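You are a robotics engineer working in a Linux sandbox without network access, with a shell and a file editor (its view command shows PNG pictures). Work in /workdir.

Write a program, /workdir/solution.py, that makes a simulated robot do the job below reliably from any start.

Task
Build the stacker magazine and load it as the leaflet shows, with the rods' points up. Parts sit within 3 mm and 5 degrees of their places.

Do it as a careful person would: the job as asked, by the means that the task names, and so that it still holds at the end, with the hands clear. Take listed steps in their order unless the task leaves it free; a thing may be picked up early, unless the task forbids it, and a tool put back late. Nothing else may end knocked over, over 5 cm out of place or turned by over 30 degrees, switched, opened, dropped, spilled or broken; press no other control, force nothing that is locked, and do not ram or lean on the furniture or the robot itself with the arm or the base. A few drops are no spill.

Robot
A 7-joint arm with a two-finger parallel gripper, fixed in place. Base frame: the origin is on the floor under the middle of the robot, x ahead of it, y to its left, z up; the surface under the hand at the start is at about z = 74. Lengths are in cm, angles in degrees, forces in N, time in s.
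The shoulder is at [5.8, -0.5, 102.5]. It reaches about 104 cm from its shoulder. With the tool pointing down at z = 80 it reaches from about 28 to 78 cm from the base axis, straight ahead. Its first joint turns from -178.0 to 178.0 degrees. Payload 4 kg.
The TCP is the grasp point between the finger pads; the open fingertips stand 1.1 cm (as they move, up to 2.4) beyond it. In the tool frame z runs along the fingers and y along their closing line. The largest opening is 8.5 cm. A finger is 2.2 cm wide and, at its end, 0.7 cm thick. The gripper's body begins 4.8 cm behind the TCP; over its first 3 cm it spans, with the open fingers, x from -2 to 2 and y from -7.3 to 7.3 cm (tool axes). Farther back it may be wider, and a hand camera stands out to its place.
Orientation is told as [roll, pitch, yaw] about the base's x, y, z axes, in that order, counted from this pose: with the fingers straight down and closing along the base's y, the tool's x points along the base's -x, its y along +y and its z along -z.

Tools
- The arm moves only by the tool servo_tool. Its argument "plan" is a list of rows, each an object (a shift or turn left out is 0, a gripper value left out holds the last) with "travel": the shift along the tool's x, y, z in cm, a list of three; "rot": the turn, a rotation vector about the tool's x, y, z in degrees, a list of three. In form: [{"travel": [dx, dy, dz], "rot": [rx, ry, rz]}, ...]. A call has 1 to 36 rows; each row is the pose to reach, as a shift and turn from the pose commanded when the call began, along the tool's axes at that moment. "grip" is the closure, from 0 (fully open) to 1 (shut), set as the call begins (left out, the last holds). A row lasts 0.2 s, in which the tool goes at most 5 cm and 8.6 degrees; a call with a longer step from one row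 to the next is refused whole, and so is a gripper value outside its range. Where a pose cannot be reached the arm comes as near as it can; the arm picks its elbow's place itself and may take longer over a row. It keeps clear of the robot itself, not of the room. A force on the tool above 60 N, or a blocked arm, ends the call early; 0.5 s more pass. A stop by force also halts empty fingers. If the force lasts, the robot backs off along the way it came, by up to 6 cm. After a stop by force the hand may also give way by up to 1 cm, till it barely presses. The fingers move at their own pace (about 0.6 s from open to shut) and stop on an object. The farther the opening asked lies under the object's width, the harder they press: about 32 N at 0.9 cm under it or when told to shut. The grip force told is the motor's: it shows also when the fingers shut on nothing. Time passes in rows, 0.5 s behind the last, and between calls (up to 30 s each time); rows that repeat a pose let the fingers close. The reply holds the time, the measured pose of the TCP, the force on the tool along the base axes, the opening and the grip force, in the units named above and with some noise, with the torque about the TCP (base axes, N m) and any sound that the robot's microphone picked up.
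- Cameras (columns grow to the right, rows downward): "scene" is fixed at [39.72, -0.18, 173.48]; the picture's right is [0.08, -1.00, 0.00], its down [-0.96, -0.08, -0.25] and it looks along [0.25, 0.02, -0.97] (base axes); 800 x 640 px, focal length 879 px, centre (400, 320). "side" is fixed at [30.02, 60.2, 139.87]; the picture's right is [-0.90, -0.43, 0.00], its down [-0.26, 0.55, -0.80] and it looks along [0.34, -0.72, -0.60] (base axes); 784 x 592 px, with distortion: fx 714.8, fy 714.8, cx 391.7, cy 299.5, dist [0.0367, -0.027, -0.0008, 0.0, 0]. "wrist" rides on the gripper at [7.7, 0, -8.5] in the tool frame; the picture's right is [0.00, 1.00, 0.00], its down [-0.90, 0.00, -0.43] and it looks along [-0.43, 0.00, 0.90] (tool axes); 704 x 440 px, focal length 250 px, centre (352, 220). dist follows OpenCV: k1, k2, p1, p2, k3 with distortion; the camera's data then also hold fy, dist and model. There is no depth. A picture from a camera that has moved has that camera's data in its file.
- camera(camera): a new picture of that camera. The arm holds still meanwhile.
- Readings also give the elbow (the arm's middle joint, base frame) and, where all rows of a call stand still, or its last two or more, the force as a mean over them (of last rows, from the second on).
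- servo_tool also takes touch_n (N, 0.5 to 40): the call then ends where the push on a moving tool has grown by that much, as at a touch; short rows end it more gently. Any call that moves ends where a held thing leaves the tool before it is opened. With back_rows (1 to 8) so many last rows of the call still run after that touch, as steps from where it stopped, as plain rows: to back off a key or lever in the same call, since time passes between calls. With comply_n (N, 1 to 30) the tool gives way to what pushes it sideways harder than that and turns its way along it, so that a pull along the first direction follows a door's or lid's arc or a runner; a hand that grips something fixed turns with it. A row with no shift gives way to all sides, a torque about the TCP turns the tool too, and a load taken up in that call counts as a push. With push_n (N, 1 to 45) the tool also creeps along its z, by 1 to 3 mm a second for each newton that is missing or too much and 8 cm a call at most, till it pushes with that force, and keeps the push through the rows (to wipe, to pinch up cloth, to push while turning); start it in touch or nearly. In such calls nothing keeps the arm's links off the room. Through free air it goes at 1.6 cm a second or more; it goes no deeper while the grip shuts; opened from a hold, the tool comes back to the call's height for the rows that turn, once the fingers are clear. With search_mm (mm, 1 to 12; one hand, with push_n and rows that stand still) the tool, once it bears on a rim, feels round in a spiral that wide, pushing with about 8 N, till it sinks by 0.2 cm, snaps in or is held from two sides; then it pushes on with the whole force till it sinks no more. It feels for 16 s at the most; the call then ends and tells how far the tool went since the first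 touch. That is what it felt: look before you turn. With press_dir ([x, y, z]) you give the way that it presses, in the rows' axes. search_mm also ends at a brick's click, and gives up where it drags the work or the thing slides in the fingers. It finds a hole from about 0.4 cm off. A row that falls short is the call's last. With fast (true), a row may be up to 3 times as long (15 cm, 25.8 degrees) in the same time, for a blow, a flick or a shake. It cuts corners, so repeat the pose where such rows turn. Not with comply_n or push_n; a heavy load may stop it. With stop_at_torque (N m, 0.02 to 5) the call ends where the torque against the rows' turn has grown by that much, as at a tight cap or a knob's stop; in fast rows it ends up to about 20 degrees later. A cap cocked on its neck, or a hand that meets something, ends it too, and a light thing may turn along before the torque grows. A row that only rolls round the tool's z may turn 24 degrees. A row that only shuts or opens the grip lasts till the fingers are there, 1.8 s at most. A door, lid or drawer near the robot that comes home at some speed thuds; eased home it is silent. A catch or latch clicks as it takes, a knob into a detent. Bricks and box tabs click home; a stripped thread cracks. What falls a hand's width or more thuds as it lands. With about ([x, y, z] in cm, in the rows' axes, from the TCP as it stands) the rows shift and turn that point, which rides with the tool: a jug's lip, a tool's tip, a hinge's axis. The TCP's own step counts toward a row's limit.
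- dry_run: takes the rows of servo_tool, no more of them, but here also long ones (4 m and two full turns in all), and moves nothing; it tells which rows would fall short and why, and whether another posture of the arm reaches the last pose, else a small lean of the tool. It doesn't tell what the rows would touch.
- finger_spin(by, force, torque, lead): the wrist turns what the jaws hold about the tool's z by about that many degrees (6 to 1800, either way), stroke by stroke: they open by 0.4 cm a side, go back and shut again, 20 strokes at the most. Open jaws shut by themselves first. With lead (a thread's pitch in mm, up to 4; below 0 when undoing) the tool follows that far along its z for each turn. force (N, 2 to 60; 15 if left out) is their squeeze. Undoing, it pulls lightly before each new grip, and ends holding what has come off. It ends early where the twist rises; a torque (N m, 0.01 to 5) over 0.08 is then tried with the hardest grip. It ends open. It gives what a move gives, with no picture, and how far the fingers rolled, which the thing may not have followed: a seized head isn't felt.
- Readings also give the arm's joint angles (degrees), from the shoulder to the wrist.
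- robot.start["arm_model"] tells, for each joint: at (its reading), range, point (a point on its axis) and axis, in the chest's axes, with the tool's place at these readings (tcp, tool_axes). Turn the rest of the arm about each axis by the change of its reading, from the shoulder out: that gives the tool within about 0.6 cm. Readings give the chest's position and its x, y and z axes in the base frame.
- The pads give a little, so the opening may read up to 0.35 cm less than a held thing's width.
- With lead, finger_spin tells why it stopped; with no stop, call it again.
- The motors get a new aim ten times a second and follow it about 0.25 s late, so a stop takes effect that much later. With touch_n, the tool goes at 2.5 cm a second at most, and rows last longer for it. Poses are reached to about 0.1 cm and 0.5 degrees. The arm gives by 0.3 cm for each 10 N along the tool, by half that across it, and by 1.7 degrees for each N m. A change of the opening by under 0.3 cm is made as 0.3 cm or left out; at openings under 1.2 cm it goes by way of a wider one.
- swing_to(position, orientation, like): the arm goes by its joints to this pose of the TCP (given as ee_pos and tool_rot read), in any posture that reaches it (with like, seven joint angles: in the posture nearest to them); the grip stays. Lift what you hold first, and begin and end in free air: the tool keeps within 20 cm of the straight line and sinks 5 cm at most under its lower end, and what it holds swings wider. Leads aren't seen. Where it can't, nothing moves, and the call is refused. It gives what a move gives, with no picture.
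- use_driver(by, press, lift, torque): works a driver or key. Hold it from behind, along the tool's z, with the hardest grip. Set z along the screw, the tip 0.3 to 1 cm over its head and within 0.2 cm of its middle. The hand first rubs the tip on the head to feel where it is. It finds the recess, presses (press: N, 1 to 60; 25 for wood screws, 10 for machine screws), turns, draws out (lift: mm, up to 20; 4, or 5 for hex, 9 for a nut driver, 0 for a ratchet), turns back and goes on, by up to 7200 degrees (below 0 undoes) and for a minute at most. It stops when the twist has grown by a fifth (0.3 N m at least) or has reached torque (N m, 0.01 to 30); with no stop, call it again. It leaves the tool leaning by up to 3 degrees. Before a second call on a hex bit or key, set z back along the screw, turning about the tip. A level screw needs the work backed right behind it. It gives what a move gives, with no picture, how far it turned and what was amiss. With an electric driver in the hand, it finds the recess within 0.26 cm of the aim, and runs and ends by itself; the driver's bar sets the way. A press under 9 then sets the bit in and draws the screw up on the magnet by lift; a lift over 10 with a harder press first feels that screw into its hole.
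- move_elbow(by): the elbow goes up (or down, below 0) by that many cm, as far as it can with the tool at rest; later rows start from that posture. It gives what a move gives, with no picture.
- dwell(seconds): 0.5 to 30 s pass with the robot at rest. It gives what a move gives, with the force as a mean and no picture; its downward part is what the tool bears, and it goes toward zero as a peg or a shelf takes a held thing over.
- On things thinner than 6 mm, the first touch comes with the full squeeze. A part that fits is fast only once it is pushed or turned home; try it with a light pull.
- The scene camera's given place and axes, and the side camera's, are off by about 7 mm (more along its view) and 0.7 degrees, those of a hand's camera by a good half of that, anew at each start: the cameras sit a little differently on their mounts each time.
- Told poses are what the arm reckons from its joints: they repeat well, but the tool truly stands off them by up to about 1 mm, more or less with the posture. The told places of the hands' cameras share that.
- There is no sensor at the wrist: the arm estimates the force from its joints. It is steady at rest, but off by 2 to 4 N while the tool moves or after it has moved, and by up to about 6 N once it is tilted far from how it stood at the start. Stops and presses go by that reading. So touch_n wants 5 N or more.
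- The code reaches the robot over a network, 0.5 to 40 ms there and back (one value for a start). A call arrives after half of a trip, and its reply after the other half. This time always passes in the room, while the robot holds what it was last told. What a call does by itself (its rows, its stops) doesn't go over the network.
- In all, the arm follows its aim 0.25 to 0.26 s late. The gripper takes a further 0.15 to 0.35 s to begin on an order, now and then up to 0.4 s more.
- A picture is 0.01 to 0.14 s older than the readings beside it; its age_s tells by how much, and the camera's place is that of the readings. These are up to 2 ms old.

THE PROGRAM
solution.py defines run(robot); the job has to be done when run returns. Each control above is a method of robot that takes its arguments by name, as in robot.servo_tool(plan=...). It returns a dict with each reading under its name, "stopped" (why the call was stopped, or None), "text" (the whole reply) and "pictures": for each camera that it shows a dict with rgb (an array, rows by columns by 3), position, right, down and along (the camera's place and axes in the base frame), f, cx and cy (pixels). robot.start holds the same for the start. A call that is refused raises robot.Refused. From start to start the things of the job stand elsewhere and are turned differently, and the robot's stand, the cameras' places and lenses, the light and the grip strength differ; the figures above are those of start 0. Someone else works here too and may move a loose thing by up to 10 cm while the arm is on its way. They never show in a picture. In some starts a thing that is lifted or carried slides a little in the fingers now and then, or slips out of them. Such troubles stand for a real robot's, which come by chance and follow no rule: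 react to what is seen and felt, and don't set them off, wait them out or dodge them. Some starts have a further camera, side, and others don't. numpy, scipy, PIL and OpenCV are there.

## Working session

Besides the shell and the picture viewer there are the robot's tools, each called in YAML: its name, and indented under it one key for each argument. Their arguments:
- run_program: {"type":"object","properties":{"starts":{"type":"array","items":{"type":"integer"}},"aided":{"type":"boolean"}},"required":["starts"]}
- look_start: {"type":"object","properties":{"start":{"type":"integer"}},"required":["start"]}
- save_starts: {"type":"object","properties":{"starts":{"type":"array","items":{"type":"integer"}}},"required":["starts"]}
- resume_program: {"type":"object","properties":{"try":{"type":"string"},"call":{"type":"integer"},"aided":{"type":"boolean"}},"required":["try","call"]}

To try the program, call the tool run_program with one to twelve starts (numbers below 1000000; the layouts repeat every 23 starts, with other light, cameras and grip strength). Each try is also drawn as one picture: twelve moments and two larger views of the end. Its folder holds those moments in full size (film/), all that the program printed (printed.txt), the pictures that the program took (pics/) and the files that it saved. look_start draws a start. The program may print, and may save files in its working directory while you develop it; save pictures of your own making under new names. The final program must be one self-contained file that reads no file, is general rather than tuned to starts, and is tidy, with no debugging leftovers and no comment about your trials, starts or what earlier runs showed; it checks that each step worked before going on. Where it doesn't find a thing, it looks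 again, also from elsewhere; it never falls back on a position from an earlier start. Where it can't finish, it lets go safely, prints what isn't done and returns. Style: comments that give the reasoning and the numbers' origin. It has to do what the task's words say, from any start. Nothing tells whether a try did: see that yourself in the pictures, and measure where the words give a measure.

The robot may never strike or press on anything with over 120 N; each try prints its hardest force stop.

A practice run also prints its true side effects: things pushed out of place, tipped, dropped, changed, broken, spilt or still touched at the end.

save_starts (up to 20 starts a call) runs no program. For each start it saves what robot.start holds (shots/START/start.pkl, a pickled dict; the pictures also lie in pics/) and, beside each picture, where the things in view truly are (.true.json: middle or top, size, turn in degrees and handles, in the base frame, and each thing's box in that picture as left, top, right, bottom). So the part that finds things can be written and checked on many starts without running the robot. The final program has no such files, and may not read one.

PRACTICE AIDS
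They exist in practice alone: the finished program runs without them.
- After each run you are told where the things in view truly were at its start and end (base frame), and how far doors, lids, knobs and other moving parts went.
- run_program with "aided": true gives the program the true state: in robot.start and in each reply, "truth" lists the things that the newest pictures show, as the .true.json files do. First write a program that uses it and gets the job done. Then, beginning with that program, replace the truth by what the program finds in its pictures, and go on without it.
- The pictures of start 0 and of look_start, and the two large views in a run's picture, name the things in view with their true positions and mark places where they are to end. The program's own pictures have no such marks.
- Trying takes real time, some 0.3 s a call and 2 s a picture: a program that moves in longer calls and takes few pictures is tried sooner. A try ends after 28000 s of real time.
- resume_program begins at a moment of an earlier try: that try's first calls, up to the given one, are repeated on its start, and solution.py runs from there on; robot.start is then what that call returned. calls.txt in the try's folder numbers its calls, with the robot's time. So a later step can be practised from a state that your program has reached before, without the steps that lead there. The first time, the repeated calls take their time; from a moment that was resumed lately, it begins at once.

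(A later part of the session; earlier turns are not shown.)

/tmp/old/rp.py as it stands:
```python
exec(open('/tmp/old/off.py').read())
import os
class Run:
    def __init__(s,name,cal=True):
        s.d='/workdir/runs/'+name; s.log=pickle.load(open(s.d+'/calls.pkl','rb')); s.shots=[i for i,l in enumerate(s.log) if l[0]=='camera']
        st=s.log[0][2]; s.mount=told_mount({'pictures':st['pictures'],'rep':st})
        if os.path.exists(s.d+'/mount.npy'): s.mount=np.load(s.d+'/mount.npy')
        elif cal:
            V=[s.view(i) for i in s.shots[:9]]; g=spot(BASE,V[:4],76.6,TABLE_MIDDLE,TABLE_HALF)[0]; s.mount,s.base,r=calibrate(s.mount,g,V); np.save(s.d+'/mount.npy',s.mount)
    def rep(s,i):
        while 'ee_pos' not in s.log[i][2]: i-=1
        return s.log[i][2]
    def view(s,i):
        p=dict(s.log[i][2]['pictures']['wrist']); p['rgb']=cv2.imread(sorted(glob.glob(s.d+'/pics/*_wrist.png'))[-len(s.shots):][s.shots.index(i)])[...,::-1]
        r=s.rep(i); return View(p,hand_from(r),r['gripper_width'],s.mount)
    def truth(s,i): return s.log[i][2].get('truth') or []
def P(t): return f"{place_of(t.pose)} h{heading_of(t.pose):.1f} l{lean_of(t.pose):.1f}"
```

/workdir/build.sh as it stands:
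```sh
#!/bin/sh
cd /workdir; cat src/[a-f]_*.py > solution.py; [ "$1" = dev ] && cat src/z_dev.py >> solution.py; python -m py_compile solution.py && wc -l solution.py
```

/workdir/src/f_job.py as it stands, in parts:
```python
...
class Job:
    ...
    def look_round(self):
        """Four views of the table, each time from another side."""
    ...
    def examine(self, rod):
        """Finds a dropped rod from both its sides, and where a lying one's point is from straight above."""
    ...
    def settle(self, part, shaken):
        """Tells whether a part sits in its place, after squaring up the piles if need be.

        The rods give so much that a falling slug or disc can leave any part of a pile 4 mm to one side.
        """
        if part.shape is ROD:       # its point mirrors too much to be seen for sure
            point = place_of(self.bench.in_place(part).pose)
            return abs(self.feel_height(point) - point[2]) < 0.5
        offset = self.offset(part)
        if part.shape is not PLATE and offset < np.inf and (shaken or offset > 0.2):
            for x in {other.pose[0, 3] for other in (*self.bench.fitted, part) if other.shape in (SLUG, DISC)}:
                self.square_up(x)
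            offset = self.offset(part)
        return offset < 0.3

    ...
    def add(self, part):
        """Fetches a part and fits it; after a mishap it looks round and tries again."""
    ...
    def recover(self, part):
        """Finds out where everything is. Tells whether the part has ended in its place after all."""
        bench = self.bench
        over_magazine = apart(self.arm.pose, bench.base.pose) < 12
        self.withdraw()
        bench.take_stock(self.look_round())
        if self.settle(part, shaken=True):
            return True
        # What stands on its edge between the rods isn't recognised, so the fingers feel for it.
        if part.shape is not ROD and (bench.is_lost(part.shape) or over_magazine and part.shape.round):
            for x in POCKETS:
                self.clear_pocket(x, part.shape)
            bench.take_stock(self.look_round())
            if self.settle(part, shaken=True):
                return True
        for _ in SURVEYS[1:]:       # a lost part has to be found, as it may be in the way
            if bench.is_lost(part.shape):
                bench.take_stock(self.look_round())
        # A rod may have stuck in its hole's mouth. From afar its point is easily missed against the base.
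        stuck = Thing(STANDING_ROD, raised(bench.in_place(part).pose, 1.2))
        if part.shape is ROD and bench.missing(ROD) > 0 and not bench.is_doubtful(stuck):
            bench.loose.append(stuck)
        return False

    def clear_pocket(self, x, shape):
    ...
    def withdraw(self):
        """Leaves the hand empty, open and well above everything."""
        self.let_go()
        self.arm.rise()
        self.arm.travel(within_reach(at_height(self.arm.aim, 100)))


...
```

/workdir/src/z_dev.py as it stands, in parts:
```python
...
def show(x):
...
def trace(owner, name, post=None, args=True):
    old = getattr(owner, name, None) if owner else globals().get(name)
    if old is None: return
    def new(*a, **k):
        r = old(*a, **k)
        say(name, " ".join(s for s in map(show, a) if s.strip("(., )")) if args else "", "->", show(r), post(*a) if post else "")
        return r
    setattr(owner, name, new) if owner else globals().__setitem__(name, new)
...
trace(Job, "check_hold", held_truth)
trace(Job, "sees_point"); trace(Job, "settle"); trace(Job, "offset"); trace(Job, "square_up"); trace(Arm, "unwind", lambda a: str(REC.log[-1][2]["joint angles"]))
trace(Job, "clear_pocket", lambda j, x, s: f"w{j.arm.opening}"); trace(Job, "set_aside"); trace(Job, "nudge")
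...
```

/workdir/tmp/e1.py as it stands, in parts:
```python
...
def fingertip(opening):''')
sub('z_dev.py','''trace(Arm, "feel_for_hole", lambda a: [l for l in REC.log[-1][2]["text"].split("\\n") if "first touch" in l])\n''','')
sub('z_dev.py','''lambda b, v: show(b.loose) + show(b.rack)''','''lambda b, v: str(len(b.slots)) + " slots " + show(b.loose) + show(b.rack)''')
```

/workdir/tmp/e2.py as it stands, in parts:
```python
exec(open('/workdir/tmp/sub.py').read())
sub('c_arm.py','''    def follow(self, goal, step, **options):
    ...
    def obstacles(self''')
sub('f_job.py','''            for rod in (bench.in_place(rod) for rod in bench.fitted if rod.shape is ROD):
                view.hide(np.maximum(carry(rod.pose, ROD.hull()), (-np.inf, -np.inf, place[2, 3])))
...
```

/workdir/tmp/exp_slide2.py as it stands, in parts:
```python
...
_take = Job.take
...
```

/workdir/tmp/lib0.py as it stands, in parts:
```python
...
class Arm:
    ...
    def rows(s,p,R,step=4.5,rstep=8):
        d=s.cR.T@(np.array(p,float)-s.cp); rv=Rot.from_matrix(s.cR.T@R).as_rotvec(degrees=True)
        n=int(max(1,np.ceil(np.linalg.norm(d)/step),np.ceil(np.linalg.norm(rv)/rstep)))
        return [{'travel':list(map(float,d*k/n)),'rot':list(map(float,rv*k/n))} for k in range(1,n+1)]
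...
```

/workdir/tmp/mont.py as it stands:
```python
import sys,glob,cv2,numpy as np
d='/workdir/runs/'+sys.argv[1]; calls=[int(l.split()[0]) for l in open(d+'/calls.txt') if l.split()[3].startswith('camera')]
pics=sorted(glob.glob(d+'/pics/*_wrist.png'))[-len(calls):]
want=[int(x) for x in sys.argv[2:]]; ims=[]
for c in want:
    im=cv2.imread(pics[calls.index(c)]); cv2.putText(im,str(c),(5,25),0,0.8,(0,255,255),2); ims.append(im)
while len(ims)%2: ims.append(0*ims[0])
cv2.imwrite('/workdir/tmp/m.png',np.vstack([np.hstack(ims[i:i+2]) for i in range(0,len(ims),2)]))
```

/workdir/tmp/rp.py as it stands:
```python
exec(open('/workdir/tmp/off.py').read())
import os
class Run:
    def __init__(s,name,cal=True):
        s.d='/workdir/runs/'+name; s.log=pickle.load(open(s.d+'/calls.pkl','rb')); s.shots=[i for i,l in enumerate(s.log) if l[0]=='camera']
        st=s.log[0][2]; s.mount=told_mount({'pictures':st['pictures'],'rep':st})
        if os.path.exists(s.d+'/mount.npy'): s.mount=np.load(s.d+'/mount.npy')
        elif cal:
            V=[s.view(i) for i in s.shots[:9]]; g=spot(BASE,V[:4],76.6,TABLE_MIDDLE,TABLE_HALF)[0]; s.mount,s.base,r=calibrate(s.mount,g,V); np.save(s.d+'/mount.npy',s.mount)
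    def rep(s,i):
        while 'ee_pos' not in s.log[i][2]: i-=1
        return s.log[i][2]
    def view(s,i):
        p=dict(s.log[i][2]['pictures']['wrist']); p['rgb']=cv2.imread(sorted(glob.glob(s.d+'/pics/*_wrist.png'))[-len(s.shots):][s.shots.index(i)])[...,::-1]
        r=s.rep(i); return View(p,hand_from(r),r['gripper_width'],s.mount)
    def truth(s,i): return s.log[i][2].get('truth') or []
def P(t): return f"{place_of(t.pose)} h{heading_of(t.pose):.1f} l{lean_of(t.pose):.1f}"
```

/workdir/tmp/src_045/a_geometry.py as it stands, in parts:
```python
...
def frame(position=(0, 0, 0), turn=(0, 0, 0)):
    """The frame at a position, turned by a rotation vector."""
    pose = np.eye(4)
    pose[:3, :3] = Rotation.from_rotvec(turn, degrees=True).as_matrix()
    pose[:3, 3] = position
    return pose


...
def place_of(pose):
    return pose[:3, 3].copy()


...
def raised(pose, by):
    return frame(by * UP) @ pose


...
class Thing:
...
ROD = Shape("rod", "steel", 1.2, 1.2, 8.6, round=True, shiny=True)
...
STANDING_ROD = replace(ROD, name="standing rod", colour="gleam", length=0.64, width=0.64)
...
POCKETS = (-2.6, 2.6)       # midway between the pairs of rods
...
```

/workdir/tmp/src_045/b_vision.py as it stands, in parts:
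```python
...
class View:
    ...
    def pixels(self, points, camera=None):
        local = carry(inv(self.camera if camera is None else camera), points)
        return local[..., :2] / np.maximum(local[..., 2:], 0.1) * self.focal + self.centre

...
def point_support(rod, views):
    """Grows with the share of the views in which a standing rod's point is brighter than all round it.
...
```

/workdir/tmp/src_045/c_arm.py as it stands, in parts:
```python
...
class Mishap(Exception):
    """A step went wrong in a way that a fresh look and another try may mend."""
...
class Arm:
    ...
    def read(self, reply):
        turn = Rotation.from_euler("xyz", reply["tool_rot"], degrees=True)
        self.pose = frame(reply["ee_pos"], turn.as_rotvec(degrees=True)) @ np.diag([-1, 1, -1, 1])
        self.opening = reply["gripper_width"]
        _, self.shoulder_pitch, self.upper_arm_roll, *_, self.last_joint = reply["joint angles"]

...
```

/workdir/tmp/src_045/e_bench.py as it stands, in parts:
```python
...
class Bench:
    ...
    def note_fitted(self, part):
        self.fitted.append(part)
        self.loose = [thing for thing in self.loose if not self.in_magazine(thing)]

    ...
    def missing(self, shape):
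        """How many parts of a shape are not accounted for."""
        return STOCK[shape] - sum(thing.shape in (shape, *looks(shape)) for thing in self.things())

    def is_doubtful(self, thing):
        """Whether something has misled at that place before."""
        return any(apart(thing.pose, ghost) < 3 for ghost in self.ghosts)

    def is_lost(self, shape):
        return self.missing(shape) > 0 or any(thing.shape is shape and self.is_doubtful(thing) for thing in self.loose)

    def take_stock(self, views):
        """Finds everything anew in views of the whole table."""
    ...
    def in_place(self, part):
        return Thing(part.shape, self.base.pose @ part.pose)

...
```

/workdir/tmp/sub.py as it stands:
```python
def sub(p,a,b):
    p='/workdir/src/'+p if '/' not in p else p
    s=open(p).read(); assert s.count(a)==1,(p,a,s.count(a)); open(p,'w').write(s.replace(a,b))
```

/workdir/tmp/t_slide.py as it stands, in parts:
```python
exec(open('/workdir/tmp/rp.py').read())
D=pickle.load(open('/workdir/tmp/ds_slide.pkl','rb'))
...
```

```bash
cd /workdir; for s in 4007 2004 4005; do echo == $s; grep "INJ\|sees_point\|insert" runs/046_start$s/log.txt | cut -c1-130; done; echo; sed -n '28,110p' runs/046_start4012/log.txt | cut -c1-190
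```

```text
== 4007
[ 32   58] INJ (2.0, 0.0)
[ 40   74] sees_point  -> False 
[ 40   74] insert [61.36 15.21 82.09]h15l0.0 -> True [61.46 15.21 84.07]h15l0.2
[ 54   95] INJ (0.0, 0.22)
[ 61  113] insert [61.48  9.87 82.11]h45l0.1 -> True [61.41  9.98 82.1 ]h45l0.4
[ 75  134] INJ (1.5, 0.0)
[ 83  151] sees_point  -> False 
[ 83  151] insert [61.35  4.83 82.11]h45l0.1 -> True [61.39  4.83 83.6 ]h45l0.2
[ 97  173] INJ (0.0, 0.25)
[105  190] sees_point  -> True 
[113  201] insert [57.87 15.06 82.08]h15l0.2 -> True [57.86 15.21 82.58]h15l0.4
[127  220] INJ (2.1, 0.0)
[135  237] sees_point  -> False 
[135  237] insert [57.67 10.02 82.14]h0l0.2 -> True [57.8  10.03 84.25]h0l0.4
[149  257] INJ (0.0, 0.2)
[157  274] sees_point  -> True 
[164  285] insert [57.8   4.63 82.16]h0l0.1 -> True [57.81  4.82 82.31]h0l0.1
== 2004
[ 33   60] INJ (2.0, 0.0)
[ 41   77] sees_point  -> False 
[ 41   77] insert [76.13 10.15 82.22]h15l10.1 -> True [76.18 10.16 84.22]h15l10.4
[ 55   97] INJ (0.0, 0.22)
[ 61  114] insert [75.92  5.01 82.23]h15l10.1 -> True [76.02  5.02 82.24]h15l10.3
[ 75  134] INJ (1.5, 0.0)
[ 83  151] sees_point  -> False 
[ 83  151] insert [76.08 -0.35 82.19]h30l9.9 -> True [76.15 -0.37 83.7 ]h30l10.1
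[ 97  174] INJ (0.0, 0.25)
[105  192] sees_point  -> True 
[116  207] insert [72.76  9.95 82.05]h0l0.1 -> True [72.69 10.18 82.06]h0l0.3
[130  228] INJ (2.1, 0.0)
[138  246] sees_point  -> False 
[138  246] insert [72.74  5.02 82.06]h-0l0.1 -> True [72.84  5.01 84.16]h-0l0.1
[152  267] INJ (0.0, 0.2)
[158  284] insert [72.56 -0.07 82.03]h30l0.2 -> True [72.62 -0.16 82.02]h30l0.5
== 4005
[ 31   53] INJ (2.0, 0.0)
[ 39   70] sees_point  -> False 
[ 39   70] insert [76.08 10.14 82.14]h15l10.0 -> True [76.18 10.21 84.16]h15l10.4
[ 53   91] INJ (0.0, 0.22)
[ 61  109] sees_point  -> True 
[ 78  133] insert [76.35  4.84 82.16]h30l10.3 -> True [76.18  4.92 82.16]h30l10.3
[ 92  154] INJ (1.5, 0.0)
[100  172] sees_point  -> False 
[100  172] insert [76.07 -0.37 82.21]h30l10.0 -> True [76.22 -0.32 83.69]h30l10.1
[114  195] INJ (0.0, 0.25)
[120  212] insert [72.6  10.37 82.  ]h15l0.4 -> True [72.67 10.28 81.99]h15l0.4
[134  231] INJ (2.1, 0.0)
[142  248] sees_point  -> False 
[142  248] insert [72.75  4.99 82.02]h-0l0.1 -> True [72.87  5.01 84.12]h-0l0.2
[156  269] INJ (0.0, 0.2)
[164  287] sees_point  -> True 
[176  304] insert [72.89 -0.11 82.06]h-0l0.1 -> True [72.82 -0.14 82.13]h-0l0.4

[ 71  122] refresh rod block@[70.12 32.79 77.01]h-59l0.0 -> True sup 0.91 
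[ 75  128] take  -> None w1.16
[ 75  128] INJ (1.5, 0.0)
[ 78  131] check_hold  -> None held [ 0.4   0.   -1.11]h75l10.2 mid [66.31  4.73 91.31] 
[ 78  131] refresh base@[64.51  9.97 76.61]h-90l0.0 -> True sup 1.00 
[ 83  144] sees_point  -> False 
[ 83  144] insert [66.14  4.67 82.25]h30l10.2 -> True [66.15  4.71 83.86]h30l10.1
[ 90  156] feel_height [66.31  4.77 83.41] -> 83.38 
[ 90  156] settle rod@[5.2 1.8 6.8]h0l0.0 -> True 
[ 90  156] choose  -> rod@[69.79 37.97 83.21]h-59l0.0 
[ 93  160] refresh rod block@[70.07 32.81 77.01]h-59l0.0 -> True sup 0.84 
[ 97  167] take  -> None w1.2
[ 97  167] INJ (0.0, 0.25)
[100  171] check_hold  -> None held [ 0.18 -0.06 -1.16]h90l10.0 mid [62.73 15.12 91.4 ] 
[100  171] refresh base@[64.52 10.   76.61]h-90l0.0 -> True sup 1.00 
[105  184] sees_point  -> False 
[105  184] insert [62.76 15.14 82.24]h15l10.0 -> True [62.82 15.2  84.05]h15l9.9
[112  194] feel_height [62.72 15.2  83.41] -> 82.68 
[112  194] settle rod@[-5.2 -1.8  6.8]h0l0.0 -> False 
[112  194] PRINT the rod is not found in its place; looking again
[122  206] take_stock  -> None 2 slots [0, 0, 0, 0](fallen rod@[57.02 14.07 76.47]h-4l13.6)
[127  246] feel_height [62.7  15.15 83.41] -> 82.70 
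[127  246] settle rod@[-5.2 -1.8  6.8]h0l0.0 -> False 
[127  246] choose  -> fallen rod@[57.02 14.07 76.47]h-4l13.6 
[134  252] bluntness  -> -1.32 
[134  252] examine fallen rod@[56.74 14.12 76.72]h-3l22.8 -> None 
[139  269] take  -> None w1.16
[145  284] set_aside  -> None 
[145  284] choose  -> fallen rod@[46.   16.   75.21]h90l0.0 
[152  291] bluntness  -> -0.19 
[152  291] examine laid-out rod@[45.85 16.14 75.21]h90l0.0 -> None 
[157  308] take  -> None w1.2
[161  314] check_hold  -> None held [-2.28  0.    0.32]h-0l40.0 mid [62.69 15.19 89.88] 
[161  314] refresh base@[64.53 10.02 76.61]h-90l0.0 -> True sup 1.00 
[164  325] insert [62.25 17.12 82.19]h105l40.0 -> True [62.29 17.13 82.34]h105l40.5
[171  340] feel_height [62.75 15.23 83.41] -> 83.40 
[171  340] settle rod@[-5.2 -1.8  6.8]h0l0.0 -> True 
[171  340] choose  -> rod@[72.21 33.99 83.21]h-59l0.0 
[174  343] refresh rod block@[70.1  32.8  77.01]h-59l0.0 -> True sup 0.83 
[178  349] STOP stopped in row 5: the held thing left the tool; the commanded pose is now the measured one
[178  349] PRINT the rod slipped out of the fingers; looking again
[188  362] take_stock  -> None 2 slots [0, 0, 0, 0]()
[193  376] feel_height [62.76 10.02 83.41] -> 82.66 
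[193  376] settle rod@[ 0.  -1.8  6.8]h0l0.0 -> False 
[193  376] choose  -> rod@[72.23 34.05 83.21]h-59l0.0 
[196  380] refresh rod block@[70.08 32.81 77.01]h-59l0.0 -> True sup 1.00 
[200  387] take  -> None w1.2
[200  387] INJ (0.0, 0.2)
[203  391] check_hold  -> None held [ 0.75  0.19 -0.86]h61l20.0 mid [62.72 10.05 91.04] 
[203  391] refresh base@[64.49 10.03 76.61]h-90l0.0 -> True sup 1.00 
[208  404] sees_point  -> False 
[208  404] insert [62.24 10.11 82.35]h15l20.0 -> True [62.24 10.13 84.12]h15l20.1
[215  415] feel_height [62.69 10.03 83.41] -> 82.66 
[215  415] settle rod@[ 0.  -1.8  6.8]h0l0.0 -> False 
[215  415] PRINT the rod is not found in its place; looking again
[225  427] take_stock  -> None 1 slots [1, 0, 0, 0]()
[230  467] feel_height [62.74 10.03 83.41] -> 82.69 
[230  467] settle rod@[ 0.  -1.8  6.8]h0l0.0 -> False 
[238  476] take_stock  -> None 1 slots [0, 0, 0, 0](standing rod@[43.48  7.18 82.61]h0l0.0)
[238  476] choose  -> standing rod@[43.48  7.18 82.61]h0l0.0 
[245  514] PRINT the dropped rod is not seen well; looking again
[254  526] take_stock  -> None 1 slots [1, 0, 0, 0]()
[259  566] feel_height [62.71  9.99 83.41] -> 82.63 
[259  566] settle rod@[ 0.  -1.8  6.8]h0l0.0 -> False 
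[267  575] take_stock  -> None 1 slots [1, 0, 0, 0]()
[276  617] take_stock  -> None 1 slots [0, 0, 0, 0](standing rod@[43.78 16.38 82.61]h0l0.0)
[276  617] choose  -> standing rod@[43.78 16.38 82.61]h0l0.0 
[283  654] PRINT the dropped rod is not seen well; looking again
[292  666] take_stock  -> None 1 slots [1, 0, 0, 0]()
[297  706] feel_height [62.7  10.01 83.41] -> 82.70 
[297  706] settle rod@[ 0.  -1.8  6.8]h0l0.0 -> False 
[305  716] take_stock  -> None 1 slots [1, 0, 0, 0]()
[314  758] take_stock  -> None 1 slots [0, 0, 0, 0](standing rod@[43.58 -9.42 82.61]h0l0.0)
[314  758] choose  -> standing rod@[43.58 -9.42 82.61]h0l0.0 
[321  796] PRINT the dropped rod is not seen well; looking again
[330  807] take_stock  -> None 1 slots [1, 0, 0, 0]()
[335  847] feel_height [62.73 10.   83.41] -> 82.63 
[335  847] settle rod@[ 0.  -1.8  6.8]h0l0.0 -> False 
[343  857] take_stock  -> None 1 slots [1, 0, 0, 0]()
[352  899] take_stock  -> None 1 slots [0, 0, 0, 0](standing rod@[43.58 -9.42 82.61]h0l0.0)
[352  899] choose  -> standing rod@[43.58 -9.42 82.61]h0l0.0 
[359  937] PRINT the dropped rod is not seen well; looking again
[368  948] take_stock  -> None 1 slots [1, 0, 0, 0]()
```

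```bash
cd /workdir; cat src/e_bench.py; grep camera runs/046_start4012/calls.txt | awk '{print $1}' | tr '\n' ' '
```

```text
# --------------------------------------------------------------------------------------------
# What is where
# --------------------------------------------------------------------------------------------

TABLE_MIDDLE, TABLE_HALF = np.array([62.0, 3.0]), (34.0, 55.0)      # the arm's working area
STOCK = {ROD: 6, PLATE: 1, SLUG: 4, DISC: 2}
SEEN = 0.6          # a real rim has at least this share of it on edges, look-alikes have less


def looks(shape):
    """The shapes that a part may show when it is out of its holder."""
    return (FALLEN_ROD, STANDING_ROD) if shape is ROD else (shape,)


class Bench:
    """The things on the table, as last seen."""

    def __init__(self):
        self.z = TABLE_Z
        self.base = self.rack = None
        self.slots = []                     # the rod block's holes that have a rod
        self.loose = []
        self.ghosts = []                    # poses at which a closer look or a grip found nothing
        self.fitted = []                    # what is in the magazine, in the base's frame
        self.rests = self.leaflet = np.empty((0, 3))        # points over them
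        self.table = self.grid = None       # where the table is, on a 1 cm grid

    def things(self):
        blocks = [self.base, self.rack, *map(self.rod_in, self.slots)] if self.rack else [self.base]
        return blocks + self.loose + list(map(self.in_place, self.fitted))

    def levels(self, shape, dropped=False):
        """The heights of a thing's top when it lies flat.

        What was dropped may lie on any other thing, but only the plate on the rods' points.
        """
        floors = [self.z, self.z + REST_HEIGHT][:1 + (dropped or shape in (PLATE, DISC))]
        for thing in self.things() if dropped else []:
            top = thing.pose[2, 3]
            is_floor = thing.shape.height < ROD.height or shape is PLATE
            if is_floor and min(abs(top - floor) for floor in floors) > 0.3:
                floors.append(top)
        return [floor + shape.height for floor in floors]

    def search(self, shape, views, centre=TABLE_MIDDLE, half=TABLE_HALF, dropped=False):
        """The things of a shape that are not in their places yet, best first."""
        for view in views if dropped else []:
            self.hide_lookalikes(view)
        # A standing rod's point shows in some views only, so an average would lose it.
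        batches = [[view] for view in views] if shape is STANDING_ROD else [views]
        found = [recognise([guess], views, 0.8) for z, batch in product(self.levels(shape, dropped), batches)
                 for guess in spot(shape, batch, z, centre, half)]
        if dropped and shape is PLATE:      # leaning on the rods, it has its middle about 5.5 cm up
            found += [recognise([fit_patch(guess, views)], views, 0.8)
                      for guess in spot(shape, views, self.z + 5.5, centre, half, least=0.15)
                      if self.over_table(guess).any()]
        things = []
        for thing, support in sorted(found, key=lambda pair: -pair[1]):
            is_new = all(apart(thing.pose, other.pose) > min(3, shape.length) for other in things)
            if support > SEEN and is_new and self.is_possible(thing):
                things.append(thing)
        return [thing for thing in things if not self.in_magazine(thing)]

    def is_possible(self, thing):
        """Whether a thing can be like that: over the table, and lying or leaning on something.

        Between the rods a leaning part isn't seen well enough to be believed.
        """
        solids = self.solids()
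        under = solids[norm(solids[:, :2] - thing.pose[:2, 3], axis=1) < thing.shape.length / 2 + 0.5, 2]
        lowest = carry(thing.pose, thing.shape.hull())[:, 2].min()
        x, y, _ = abs(carry(inv(self.base.pose), place_of(thing.pose)))
        most_lean = 55 if thing.shape is PLATE else 40
        if thing.shape in (SLUG, DISC) and (x < 6 and y < 3 or not len(under)):
            most_lean = 12
        slack = 0.4 if thing.shape is STANDING_ROD else 1.5     # a lean leaves the height vague
        return (self.z - slack < lowest < under.max(initial=self.z) + slack
                and lean_of(thing.pose) < most_lean and self.over_table(thing).any())

    def refresh(self, thing, views):
        """Updates a thing's pose from the views; someone may have moved it by 10 cm. Tells if it was seen."""
        flat = [Thing(thing.shape, frame((*thing.pose[:2, 3], z), heading_of(thing.pose) * UP))
                for z in self.levels(thing.shape) if abs(z - thing.pose[2, 3]) < 0.6]
        found, support = recognise(flat + [thing], views)
        if support < SEEN + 0.1 or apart(found.pose, thing.pose) > 0.8:
            others = [other for other in self.loose if other is not thing and other.shape is thing.shape]
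            near = [new for new in self.search(thing.shape, views, place_of(thing.pose), 12)
                    if all(apart(new.pose, other.pose) > 3 for other in others)]
            if near:
                found = min(near, key=lambda new: apart(new.pose, thing.pose))
            elif support < SEEN:
                return False
        thing.pose = turned_like(found.pose, thing.pose)
        return True

    def in_magazine(self, thing):
        return any(part.shape is thing.shape and norm(place_of(self.in_place(part).pose) - place_of(thing.pose)) < 1.5
                   for part in self.fitted)

    def note_fitted(self, part):
        self.fitted.append(part)
        self.loose = [thing for thing in self.loose if not self.in_magazine(thing)]

    def forget(self, thing):
        self.slots = [slot for slot in self.slots if not np.allclose(self.rod_in(slot).pose, thing.pose)]
        self.loose = [other for other in self.loose if other is not thing]

    def missing(self, shape):
        """How many parts of a shape are not accounted for."""
        return STOCK[shape] - sum(thing.shape in (shape, *looks(shape)) for thing in self.things())

    def is_doubtful(self, thing):
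        """Whether something has misled at that place before."""
        return any(apart(thing.pose, ghost) < 3 for ghost in self.ghosts)

    def is_lost(self, shape):
        return self.missing(shape) > 0 or any(thing.shape is shape and self.is_doubtful(thing) for thing in self.loose)

    def take_stock(self, views):
        """Finds everything anew in views of the whole table."""
        green, _, self.grid = plan_view(views, "table", self.z, TABLE_MIDDLE, TABLE_HALF, 1.0)
        # The table goes on under the things, which are less than 15 cm wide.
        self.table = cv2.morphologyEx(np.float32(green > 0.5), cv2.MORPH_CLOSE, np.ones((15, 15)))
        for block in ("base", "rack"):
            known = getattr(self, block)
            for thing in self.search(BASE if block == "base" else RACK, views)[:1]:
                setattr(self, block, Thing(thing.shape, turned_like(thing.pose, known.pose)) if known else thing)
        self.slots = [slot for slot in RACK_HOLES if self.rack and self.is_filled(slot, views)]
        if not len(self.leaflet):
            self.leaflet = self.find_leaflet(views)
        self.loose = []
        for shape in (PLATE, SLUG, DISC):
            self.note_loose(shape, self.search(shape, views))
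        self.rests = self.find_rests(views)
        for shape in STOCK:
            if self.missing(shape) > 0:
                self.note_loose(shape, [thing for look in looks(shape)
                                        for thing in self.search(look, views, dropped=True)])

    def note_loose(self, shape, found):
        """Takes as many of the things found as there are parts missing; what has misled before comes last."""
        for thing in sorted(found, key=self.is_doubtful):
            is_known = any(other.shape is thing.shape and apart(other.pose, thing.pose) < 3 for other in self.loose)
            if self.missing(shape) > 0 and not is_known:
                self.loose.append(thing)

    def is_filled(self, slot, views):
        """A hole under a fallen rod looks filled too, until the fingers have found nothing there."""
        has_misled = any(norm(place_of(ghost) - place_of(self.rod_in(slot).pose)) < 0.5 for ghost in self.ghosts)
        return lightness(carry(self.rack.pose, (*slot, 0)), views) > 0.46 and (slot in self.slots or not has_misled)

    def rod_under(self, point, views):
        """The pose of the dropped rod with this point. It stands on something, or leans in a hole's mouth."""
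        upright = Thing(ROD, frame(point))
        taken = [thing.pose[:2, 3] for thing in self.things() if thing.shape is ROD]
        holes = [carry(block.pose, (*hole, 0)) for block, holes in ((self.base, BASE_HOLES), (self.rack, RACK_HOLES))
                 if block for hole in holes]
        holes = [hole for hole in holes
                 if norm(point - hole) < ROD.height and all(norm(hole[:2] - other) > 1 for other in taken)]
        if not holes or abs(settled(upright, self.solids(), self.z).pose[2, 3] - point[2]) < 0.3:
            return upright.pose
        axis = point - max(holes, key=lambda hole: lightness(hole, views))
        return frame(point, np.degrees(np.cross(UP, axis / norm(axis))))

    def find_rests(self, views):
        wood, _, grid = plan_view(views, "wood", self.z + REST_HEIGHT, TABLE_MIDDLE, TABLE_HALF, 0.4)
        points = grid[wood > 0.5]
        # Where a disc's orange blends into the green, it passes for wood.
        for disc in (thing for thing in self.loose if thing.shape is DISC):
            points = points[norm(points[:, :2] - disc.pose[:2, 3], axis=1) > DISC.width / 2 + 0.8]
        return points - 0.3 * UP    # so that a fingertip just above a rest counts as clear

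    def find_leaflet(self, views):
        """Points over the leaflet, which stands behind the base and leans away."""
        behind = place_of(self.base.pose) + (22, 0, 0)
        for foot in spot(LEAFLET, views, self.z, behind, (10, 20), least=0.3)[:1]:
            away = np.sign(foot.pose[0, 1])
            return carry(foot.pose, [(x, away * (z / np.tan(np.radians(LEAFLET_SLOPE)) - 2.5), z)
                                     for x in range(-24, 25) for z in range(28)])
        return np.empty((0, 3))

    def rod_in(self, slot):
        return Thing(ROD, self.rack.pose @ frame((*slot, ROD.height - RACK_HOLE_DEPTH)))

    def in_place(self, part):
        return Thing(part.shape, self.base.pose @ part.pose)

    def hide_fitted(self, view, z):
        """Masks what stands in the magazine above a height."""
        for thing in map(self.in_place, self.fitted):
            if thing.pose[2, 3] > z + 0.1:
                view.hide(np.maximum(carry(thing.pose, thing.shape.hull()), (-np.inf, -np.inf, z)))

    def hide_lookalikes(self, view):
        """Masks the known rods' points and the leaflet's lines and dots, which pass for a dropped rod."""
        for rod in (thing for thing in self.things() if thing.shape is ROD):
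            view.hide(carry(rod.pose, ROD.rim()[0]))
        if len(self.leaflet):
            view.hide(self.leaflet[self.leaflet[:, 2] > self.z + 1.5])

    def solids(self, but=None):
        others = [thing for thing in self.things() if not (but and np.allclose(thing.pose, but.pose))]
        return np.concatenate([self.rests, *map(solid, others)])

    def obstacles(self, but=None):
        return np.r_[self.solids(but), self.leaflet]

    def lies_free(self, thing):
        """Whether it lies flat on the table with nothing within 1.5 cm."""
        gaps = cKDTree(self.obstacles(but=thing)[:, :2]).query(carry(thing.pose, thing.shape.top())[:, :2])[0]
        is_flat = abs(thing.pose[2, 3] - self.z - thing.shape.height) < 0.05 and lean_of(thing.pose) < 1
        return is_flat and gaps.min() > 1.5

    def over_table(self, thing):
        """Which points of a thing's hull are over the open table: not beyond its edge, nor on the leaflet."""
        return cKDTree(self.grid[self.table > 0][:, :2]).query(carry(thing.pose, thing.shape.hull())[:, :2])[0] < 1.2

    def free_places(self, shape):
        """Poses on the bare table where there is room for a part and an upright hand reaches it."""
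        bare = self.table * np.float32(cKDTree(self.obstacles()[:, :2]).query(self.grid[..., :2])[0] > 1.0)
        margin = 3.0 if shape is FALLEN_ROD else 1.0        # a rod may roll a little
        places = []
        for heading in [0] if shape.round else range(0, 180, 30):
            fits = mean_over(footprint(shape, heading, 1.0, margin), bare) > 0.995
            places += [frame(point + shape.height * UP, heading * UP) for point in self.grid[::2, ::2][fits[::2, ::2]]
                       if in_reach(hand_at(point + 18 * UP, outwards(point)))]
        return places
2 4 6 8 10 12 14 16 18 27 34 39 49 56 61 71 78 83 93 100 105 116 118 120 122 130 132 134 148 150 152 161 174 182 184 186 188 196 203 208 219 221 223 225 232 234 236 238 241 243 245 248 250 252 254 261 263 265 267 270 272 274 276 279 281 283 286 288 290 292 299 301 303 305 308 310 312 314 317 319 321 324 326 328 330 337 339 341 343 346 348 350 352 355 357 359 362 364 366 368 375 377 379 381 384 386 388 390 393 395 397 400 402 404 406 413 415 417 419 422 424 426 428 431 433 435 438 440 442 444 451 453 455 457 460 462 464 466 469 471 473 476 478 480 482 489 491 493 495 498 500 502 504 507 509 511 514 516 518 520 527 529 531 533 536 538 540 542 545 547 549 552 554 556 558 565 567 569 571 574 576 578 580 583 585 587 
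```

```bash
cd /workdir; cat > tmp/crop_slide.py <<'E'
exec(open('/workdir/tmp/rp.py').read())
L=[('046_start4012',39),('046_start4012',83),('046_start4012',105),('046_start4012',208),('046_start4007',40),('046_start4007',83),('046_start4007',105),('046_start4007',157),
('046_start2004',41),('046_start2004',83),('046_start2004',105),('046_start2004',138),('046_start4005',39),('046_start4005',61),('046_start4005',100),('046_start4005',164)]
cs=[]
for n,i in L:
    R=Run(n); v=R.view(i); im=v.rgb[...,::-1].astype('u1')[215:355,300:400]
    im=cv2.resize(im,None,fx=2,fy=2,interpolation=cv2.INTER_CUBIC); cv2.putText(im,f'{n[-4:]} {i}',(3,16),0,0.55,(0,255,255),1); cs.append(im)
cv2.imwrite('/workdir/tmp/m.png',np.vstack([np.hstack(cs[k:k+8]) for k in (0,8)]))
E
python tmp/crop_slide.py; python tmp/mont.py 046_start4012 232 234 219 221; cp tmp/m.png tmp/m2.png; python tmp/crop_slide.py
```

```text
(no output)
```

View /workdir/tmp/m.png

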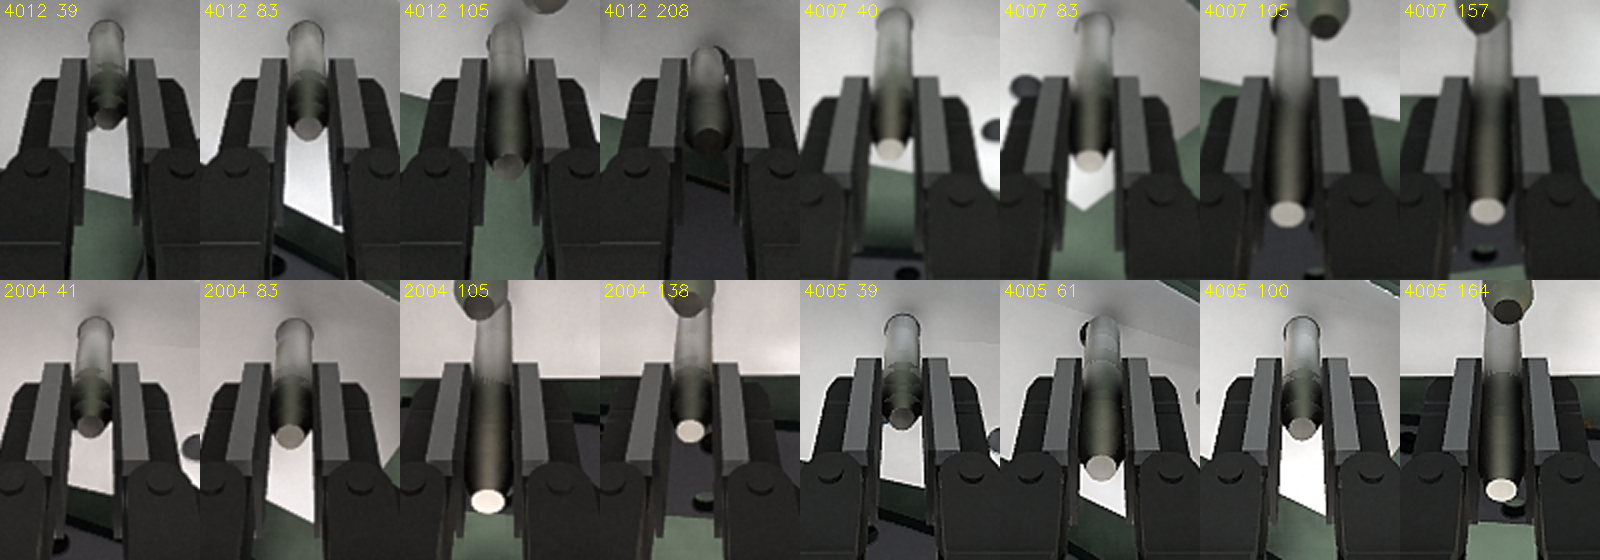

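```bash
cd /workdir; cat > tmp/ghost.py <<'E'
exec(open('/workdir/tmp/rp.py').read())
R=Run('046_start4012'); rows=[]
for calls,p in (((232,234,236,238),(43.48,7.18,82.61)),((270,272,274,276),(43.78,16.38,82.61)),((308,310,312,314),(43.58,-9.42,82.61))):
    cs=[]
    for i in calls:
        v=R.view(i); u=v.pixels(np.array(p)); im=v.rgb[...,::-1].astype('u1').copy()
        cv2.circle(im,tuple(u.astype(int)),12,(255,0,255),1); cv2.putText(im,f"{i} {point_support(Thing(STANDING_ROD,frame(p)),[v]):.2f}",(5,25),0,0.8,(0,255,255),2)
        cs.append(cv2.resize(im,None,fx=0.62,fy=0.62,interpolation=cv2.INTER_AREA))
    rows.append(np.hstack(cs))
cv2.imwrite('/workdir/tmp/m.png',np.vstack(rows))
E
python tmp/ghost.py
```

```text
(no output)
```

View /workdir/tmp/m.png

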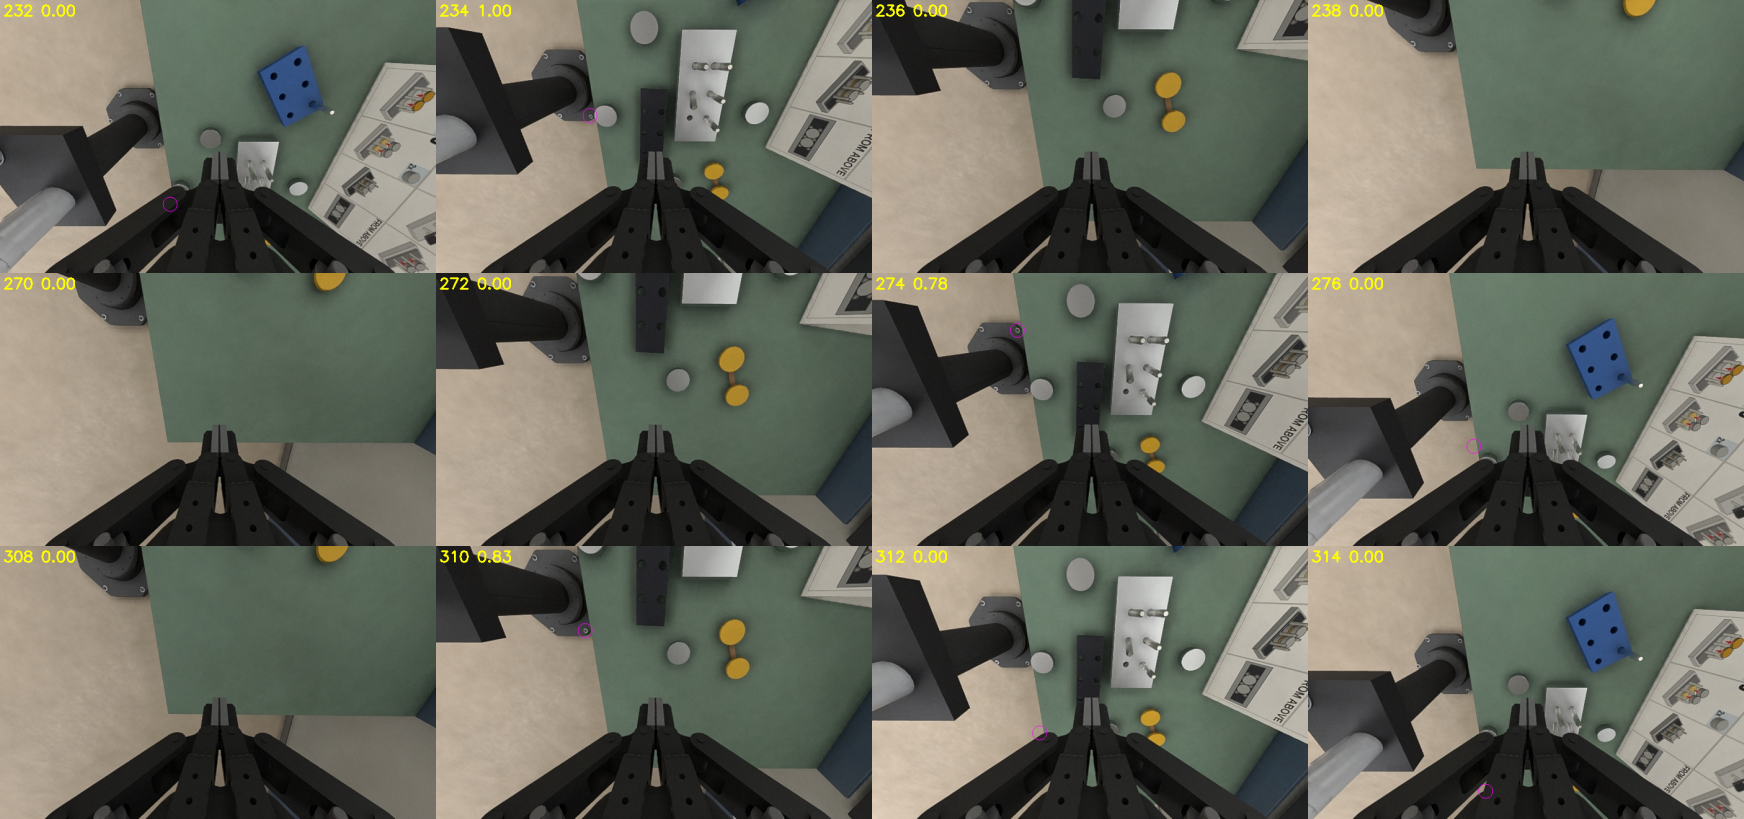

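```bash
cd /workdir; python - <<'E'
exec(open('tmp/sub.py').read())
sub('f_job.py','''        # What stands on its edge between the rods isn't recognised, so the fingers feel for it.
        if part.shape is not ROD and (bench.is_lost(part.shape) or over_magazine and part.shape.round):
            for x in POCKETS:
''','''        if part.shape is ROD:
            self.look_into_hole(part)
        elif bench.is_lost(part.shape) or over_magazine and part.shape.round:
            # What stands on its edge between the rods isn't recognised, so the fingers feel for it.
            for x in POCKETS:
''')
sub('f_job.py','''        # A rod may have stuck in its hole's mouth. From afar its point is easily missed against the base.
        stuck = Thing(STANDING_ROD, raised(bench.in_place(part).pose, 1.2))
        if part.shape is ROD and bench.missing(ROD) > 0 and not bench.is_doubtful(stuck):
            bench.loose.append(stuck)
        return False
''','''        return False

    def look_into_hole(self, part):
        """Notes a rod that has stuck in its hole's mouth; from afar its point is lost against the base."""
        bench = self.bench
        rod = Thing(STANDING_ROD, raised(bench.in_place(part).pose, 1.2))
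        with suppress(Mishap):      # mostly there is none
            self.examine(rod)
            others = [thing for thing in bench.loose if thing.shape is not STANDING_ROD]
            bench.loose = [Thing(STANDING_ROD, frame(place_of(rod.pose))), *others]
''')
sub('z_dev.py','trace(Job, "sees_point");','trace(Job, "sees_point"); trace(Job, "look_into_hole", lambda j, p: show(j.bench.loose[:1]));')
E
cat tmp/mkres.py; cat tmp/exp_cock.py; ls tmp/*.py | tr '\n' ' '
```

```text
"""mkres.py RUN NFITTED BODYFILE: builds a solution.py that resumes with the bench of that run."""
import sys,subprocess,numpy as np,re
run,n,body=sys.argv[1],int(sys.argv[2]),open(sys.argv[3]).read()
m=np.load(f'/workdir/runs/{run}/mount.npy')
b=re.findall(r'base@\[([^\]]*)\]h(-?\d+)',open(f'/workdir/runs/{run}/log.txt').read())[1]
subprocess.run('cd /workdir; ./build.sh dev',shell=True)
open('/workdir/solution.py','a').write(f'''
def run(robot):
    global REC, RNG
    RNG = np.random.default_rng(1)
    REC = Rec(robot)
    try:
        job = Job.__new__(Job); job.bench = bench = Bench(); job.surveys = cycle(SURVEYS); job.taken_at = None
        job.arm = arm = Arm.__new__(Arm); arm.robot = REC; arm.held = None; arm.is_shut = False
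        arm.read(robot.start); arm.aim = arm.pose; arm.mount = np.array({m.tolist()})
        np.save("mount.npy", arm.mount)
        bench.base = Thing(BASE, frame({[float(x) for x in b[0].split()]}, {b[1]} * UP)); bench.z = bench.base.pose[2, 3] - BASE.height
        todo = list(steps()); bench.fitted = todo[:{n}]; todo = todo[{n}:]
        body(job, arm, bench, todo)
    except Exception: print(traceback.format_exc())
    finally: pickle.dump(REC.log, open("calls.pkl", "wb"))
def near_truth(job):
    job.arm.look()
    print([(t["name"][-4:], np.round(carry(inv(job.bench.base.pose), t["centre"]), 1).tolist(), t["tilt"]) for t in REC.truth if t["name"][-4:] in ("slug", "disc") and norm(np.subtract(t["centre"], place_of(job.bench.base.pose))) < 13])
'''+body)

# lets rods go just over a hole of the base or of the block, a little off its middle and leaning, so that they jam in its mouth
LAST_STEP = 6
_put = Job.put
LEFT = [5]
def rod_state(tag):
    say(tag, [(t["centre"], t["tilt"]) for t in REC.truth if t["name"][-3:] == "rod" and (t["tilt"] > 2 or not 78.85 < t["centre"][2] < 79.15)])
def put(job, part):
    arm, bench = job.arm, job.bench
    if part.shape is ROD and arm.held.shape is ROD and LEFT[0] and RNG.random() < 0.7:
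        h = arm.held
        free = [s for s in RACK_HOLES if s not in bench.slots]
        if RNG.random() < 0.3: mouth = bench.rack.pose @ frame((*free[RNG.integers(len(free))], 0))
        else: mouth = bench.base.pose @ frame((*part.pose[:2, 3], 0))
        a = RNG.uniform(0, 6.28); lean = RNG.uniform(6, 16)
        place = mouth @ frame((0, 0, -0.12), lean * np.array((np.cos(a), np.sin(a), 0))) @ frame(8.6 * UP)
        cost, hand = job.best_seat(h, place, bench.obstacles())
        if cost < np.inf:
            LEFT[0] -= 1
            arm.travel(hand); arm.lower(raised(hand, 1)); arm.lower(hand, step=0.2, touch=6)
            say("INJ rod", place_of(mouth), lean)
            arm.held = None; _servo(arm, [arm.aim] * 4, grip=1 - 4.5 / 8.5); arm.move(frame(6 * place[:3, 2]) @ arm.aim, 1.5)
            arm.look(); rod_state("STATE")
            raise Mishap("let go")
    return _put(job, part)
Job.put = put
trace(Job, "look_round", lambda j: rod_state("NOW") or "", args=False)
tmp/b1.py tmp/body_add.py tmp/c.py tmp/col.py tmp/crop_slide.py tmp/ds_slide.py tmp/e1.py tmp/e2.py tmp/exp_cock.py tmp/exp_drag.py tmp/exp_drop.py tmp/exp_edge.py tmp/exp_flat.py tmp/exp_in.py tmp/exp_mag.py tmp/exp_plate.py tmp/exp_rods.py tmp/exp_short.py tmp/exp_slide.py tmp/exp_slide2.py tmp/geo.py tmp/geo2.py tmp/ghost.py tmp/ins.py tmp/lib0.py tmp/m.py tmp/mkres.py tmp/mont.py tmp/off.py tmp/rp.py tmp/sub.py tmp/sum.py tmp/t.py tmp/t17.py tmp/t2.py tmp/t7.py tmp/t_black.py tmp/t_disc.py tmp/t_fit.py tmp/t_hold.py tmp/t_hole.py tmp/t_lean.py tmp/t_nudge.py tmp/t_p1.py tmp/t_p2.py tmp/t_pl.py tmp/t_plan.py tmp/t_plate.py tmp/t_pt.py tmp/t_pt2.py tmp/t_pt3.py tmp/t_rack.py tmp/t_ray.py tmp/t_ref.py tmp/t_rod.py tmp/t_rod2.py tmp/t_rod3.py tmp/t_rod4.py tmp/t_room.py tmp/t_seat.py tmp/t_slide.py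 tmp/t_slot.py tmp/t_stand.py tmp/t_stock.py tmp/t_sv.py tmp/t_tip.py tmp/t_tip2.py tmp/t_z.py tmp/t_z2.py tmp/track.py 
```

```bash
cd /workdir; cat tmp/body_add.py; cat > tmp/body_rod.py <<'E'
def body(job, arm, bench, todo):
    bench.take_stock(job.look_round())
    first = [True]; _take = Job.take
    def take(job, part):
        if first and first.pop(): raise Mishap("resumed")
        return _take(job, part)
    Job.take = take
    for part in todo[:2]:
        job.add(part); bench.note_fitted(part)
    job.withdraw()
E
python tmp/mkres.py 046_start4012 4 tmp/body_rod.py
```

```text
def body(job, arm, bench, todo):
    arm.is_shut = True
    job.withdraw(); bench.take_stock(job.look_round())
    for part in todo[:1]:
        job.add(part); bench.note_fitted(part)
    job.withdraw()
1812 solution.py
```

resume_program:
  try: "046_start4012"
  call: 217

```text
start 4012: the program ran to its end; ended at 1819 s after 441 calls; force stops 0; side effects: none; picture: runs/047_start4012/film.png
truly, at the start (base frame, cm): guide rod middle [65.6, 35.5, 78.9], turned -59.0 degrees; guide rod middle [68.0, 31.6, 78.9], turned -59.0 degrees; guide rod middle [70.4, 27.6, 78.9], turned -59.0 degrees; guide rod middle [69.7, 38.0, 78.9], turned -59.0 degrees; guide rod middle [72.1, 34.1, 78.9], turned -59.0 degrees; guide rod middle [74.5, 30.1, 78.9], turned -59.0 degrees; lift plate middle [54.4, 0.8, 75.6], turned -93.0 degrees; sawn slug middle [53.0, 21.3, 75.0], turned -42.0 degrees; sawn slug middle [77.6, 5.7, 75.0], turned -43.0 degrees; spacer disc middle [70.9, -10.5, 75.6], turned -69.0 degrees; sawn slug middle [44.0, 4.9, 75.0], turned -78.0 degrees; sawn slug middle [60.1, -14.9, 75.0], turned -179.0 degrees; spacer disc middle [73.9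, -18.3, 75.6], turned -69.0 degrees; pad rest middle [72.4, -14.4, 74.6], turned -69.0 degrees; magazine base middle [64.5, 10.0, 75.3], turned -90.0 degrees
truly, at the end (base frame, cm): guide rod middle [66.3, 15.2, 79.1], turned -75.0 degrees; guide rod middle [66.3, 10.0, 79.1], turned -13.0 degrees; guide rod middle [66.3, 4.8, 79.1], turned -47.0 degrees; guide rod middle [62.7, 15.2, 79.1], turned -2.0 degrees; guide rod middle [62.0, 9.6, 80.4], turned -42.0 degrees; guide rod middle [74.5, 30.1, 78.9], turned -59.0 degrees; lift plate middle [54.4, 0.8, 75.6], turned -93.0 degrees; sawn slug middle [53.0, 21.3, 75.0], turned -42.0 degrees; sawn slug middle [77.6, 5.7, 75.0], turned -43.0 degrees; spacer disc middle [70.9, -10.5, 75.6], turned -69.0 degrees; sawn slug middle [44.0, 4.9, 75.0], turned -78.0 degrees; sawn slug middle [60.1, -14.9, 75.0], turned -179.0 degrees; spacer disc middle [73.9, -18.3, 75.6], turned -69.0 degrees; magazine base middle [64.5, 10.0, 75.3], turned -90.0 degrees; pad rest middle [72.4, -14.4, 74.6], turned -69.0 degrees; rod block middle [70.1, 32.8, 75.5], turned -59.0 degrees
[8] resumed; looking again
[36] the dropped rod is not seen well; looking again
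[80] the dropped rod is not seen well; looking again
[107] the dropped rod is not seen well; looking again
[142] the dropped rod is not seen well; looking again
[186] the dropped rod is not seen well; looking again
[230] the dropped rod is not seen well; looking again
[274] the dropped rod is not seen well; looking again
[318] the dropped rod is not seen well; looking again
[362] the dropped rod is not seen well; looking again
[406] the dropped rod is not seen well; looking again
[441] the dropped rod is not seen well; looking again
[441] Traceback (most recent call last):
  File "solution.py", line 1825, in run
    body(job, arm, bench, todo)
    ~~~~^^^^^^^^^^^^^^^^^^^^^^^
  File "solution.py", line 1839, in body
    job.add(part); bench.note_fitted(part)
    ~~~~~~~^^^^^^
  File "solution.py", line 1623, in add
    raise Unfinished(f"a {part.shape.name} could not be fitted")
<run_path>.Unfinished: a rod could not be fitted
```

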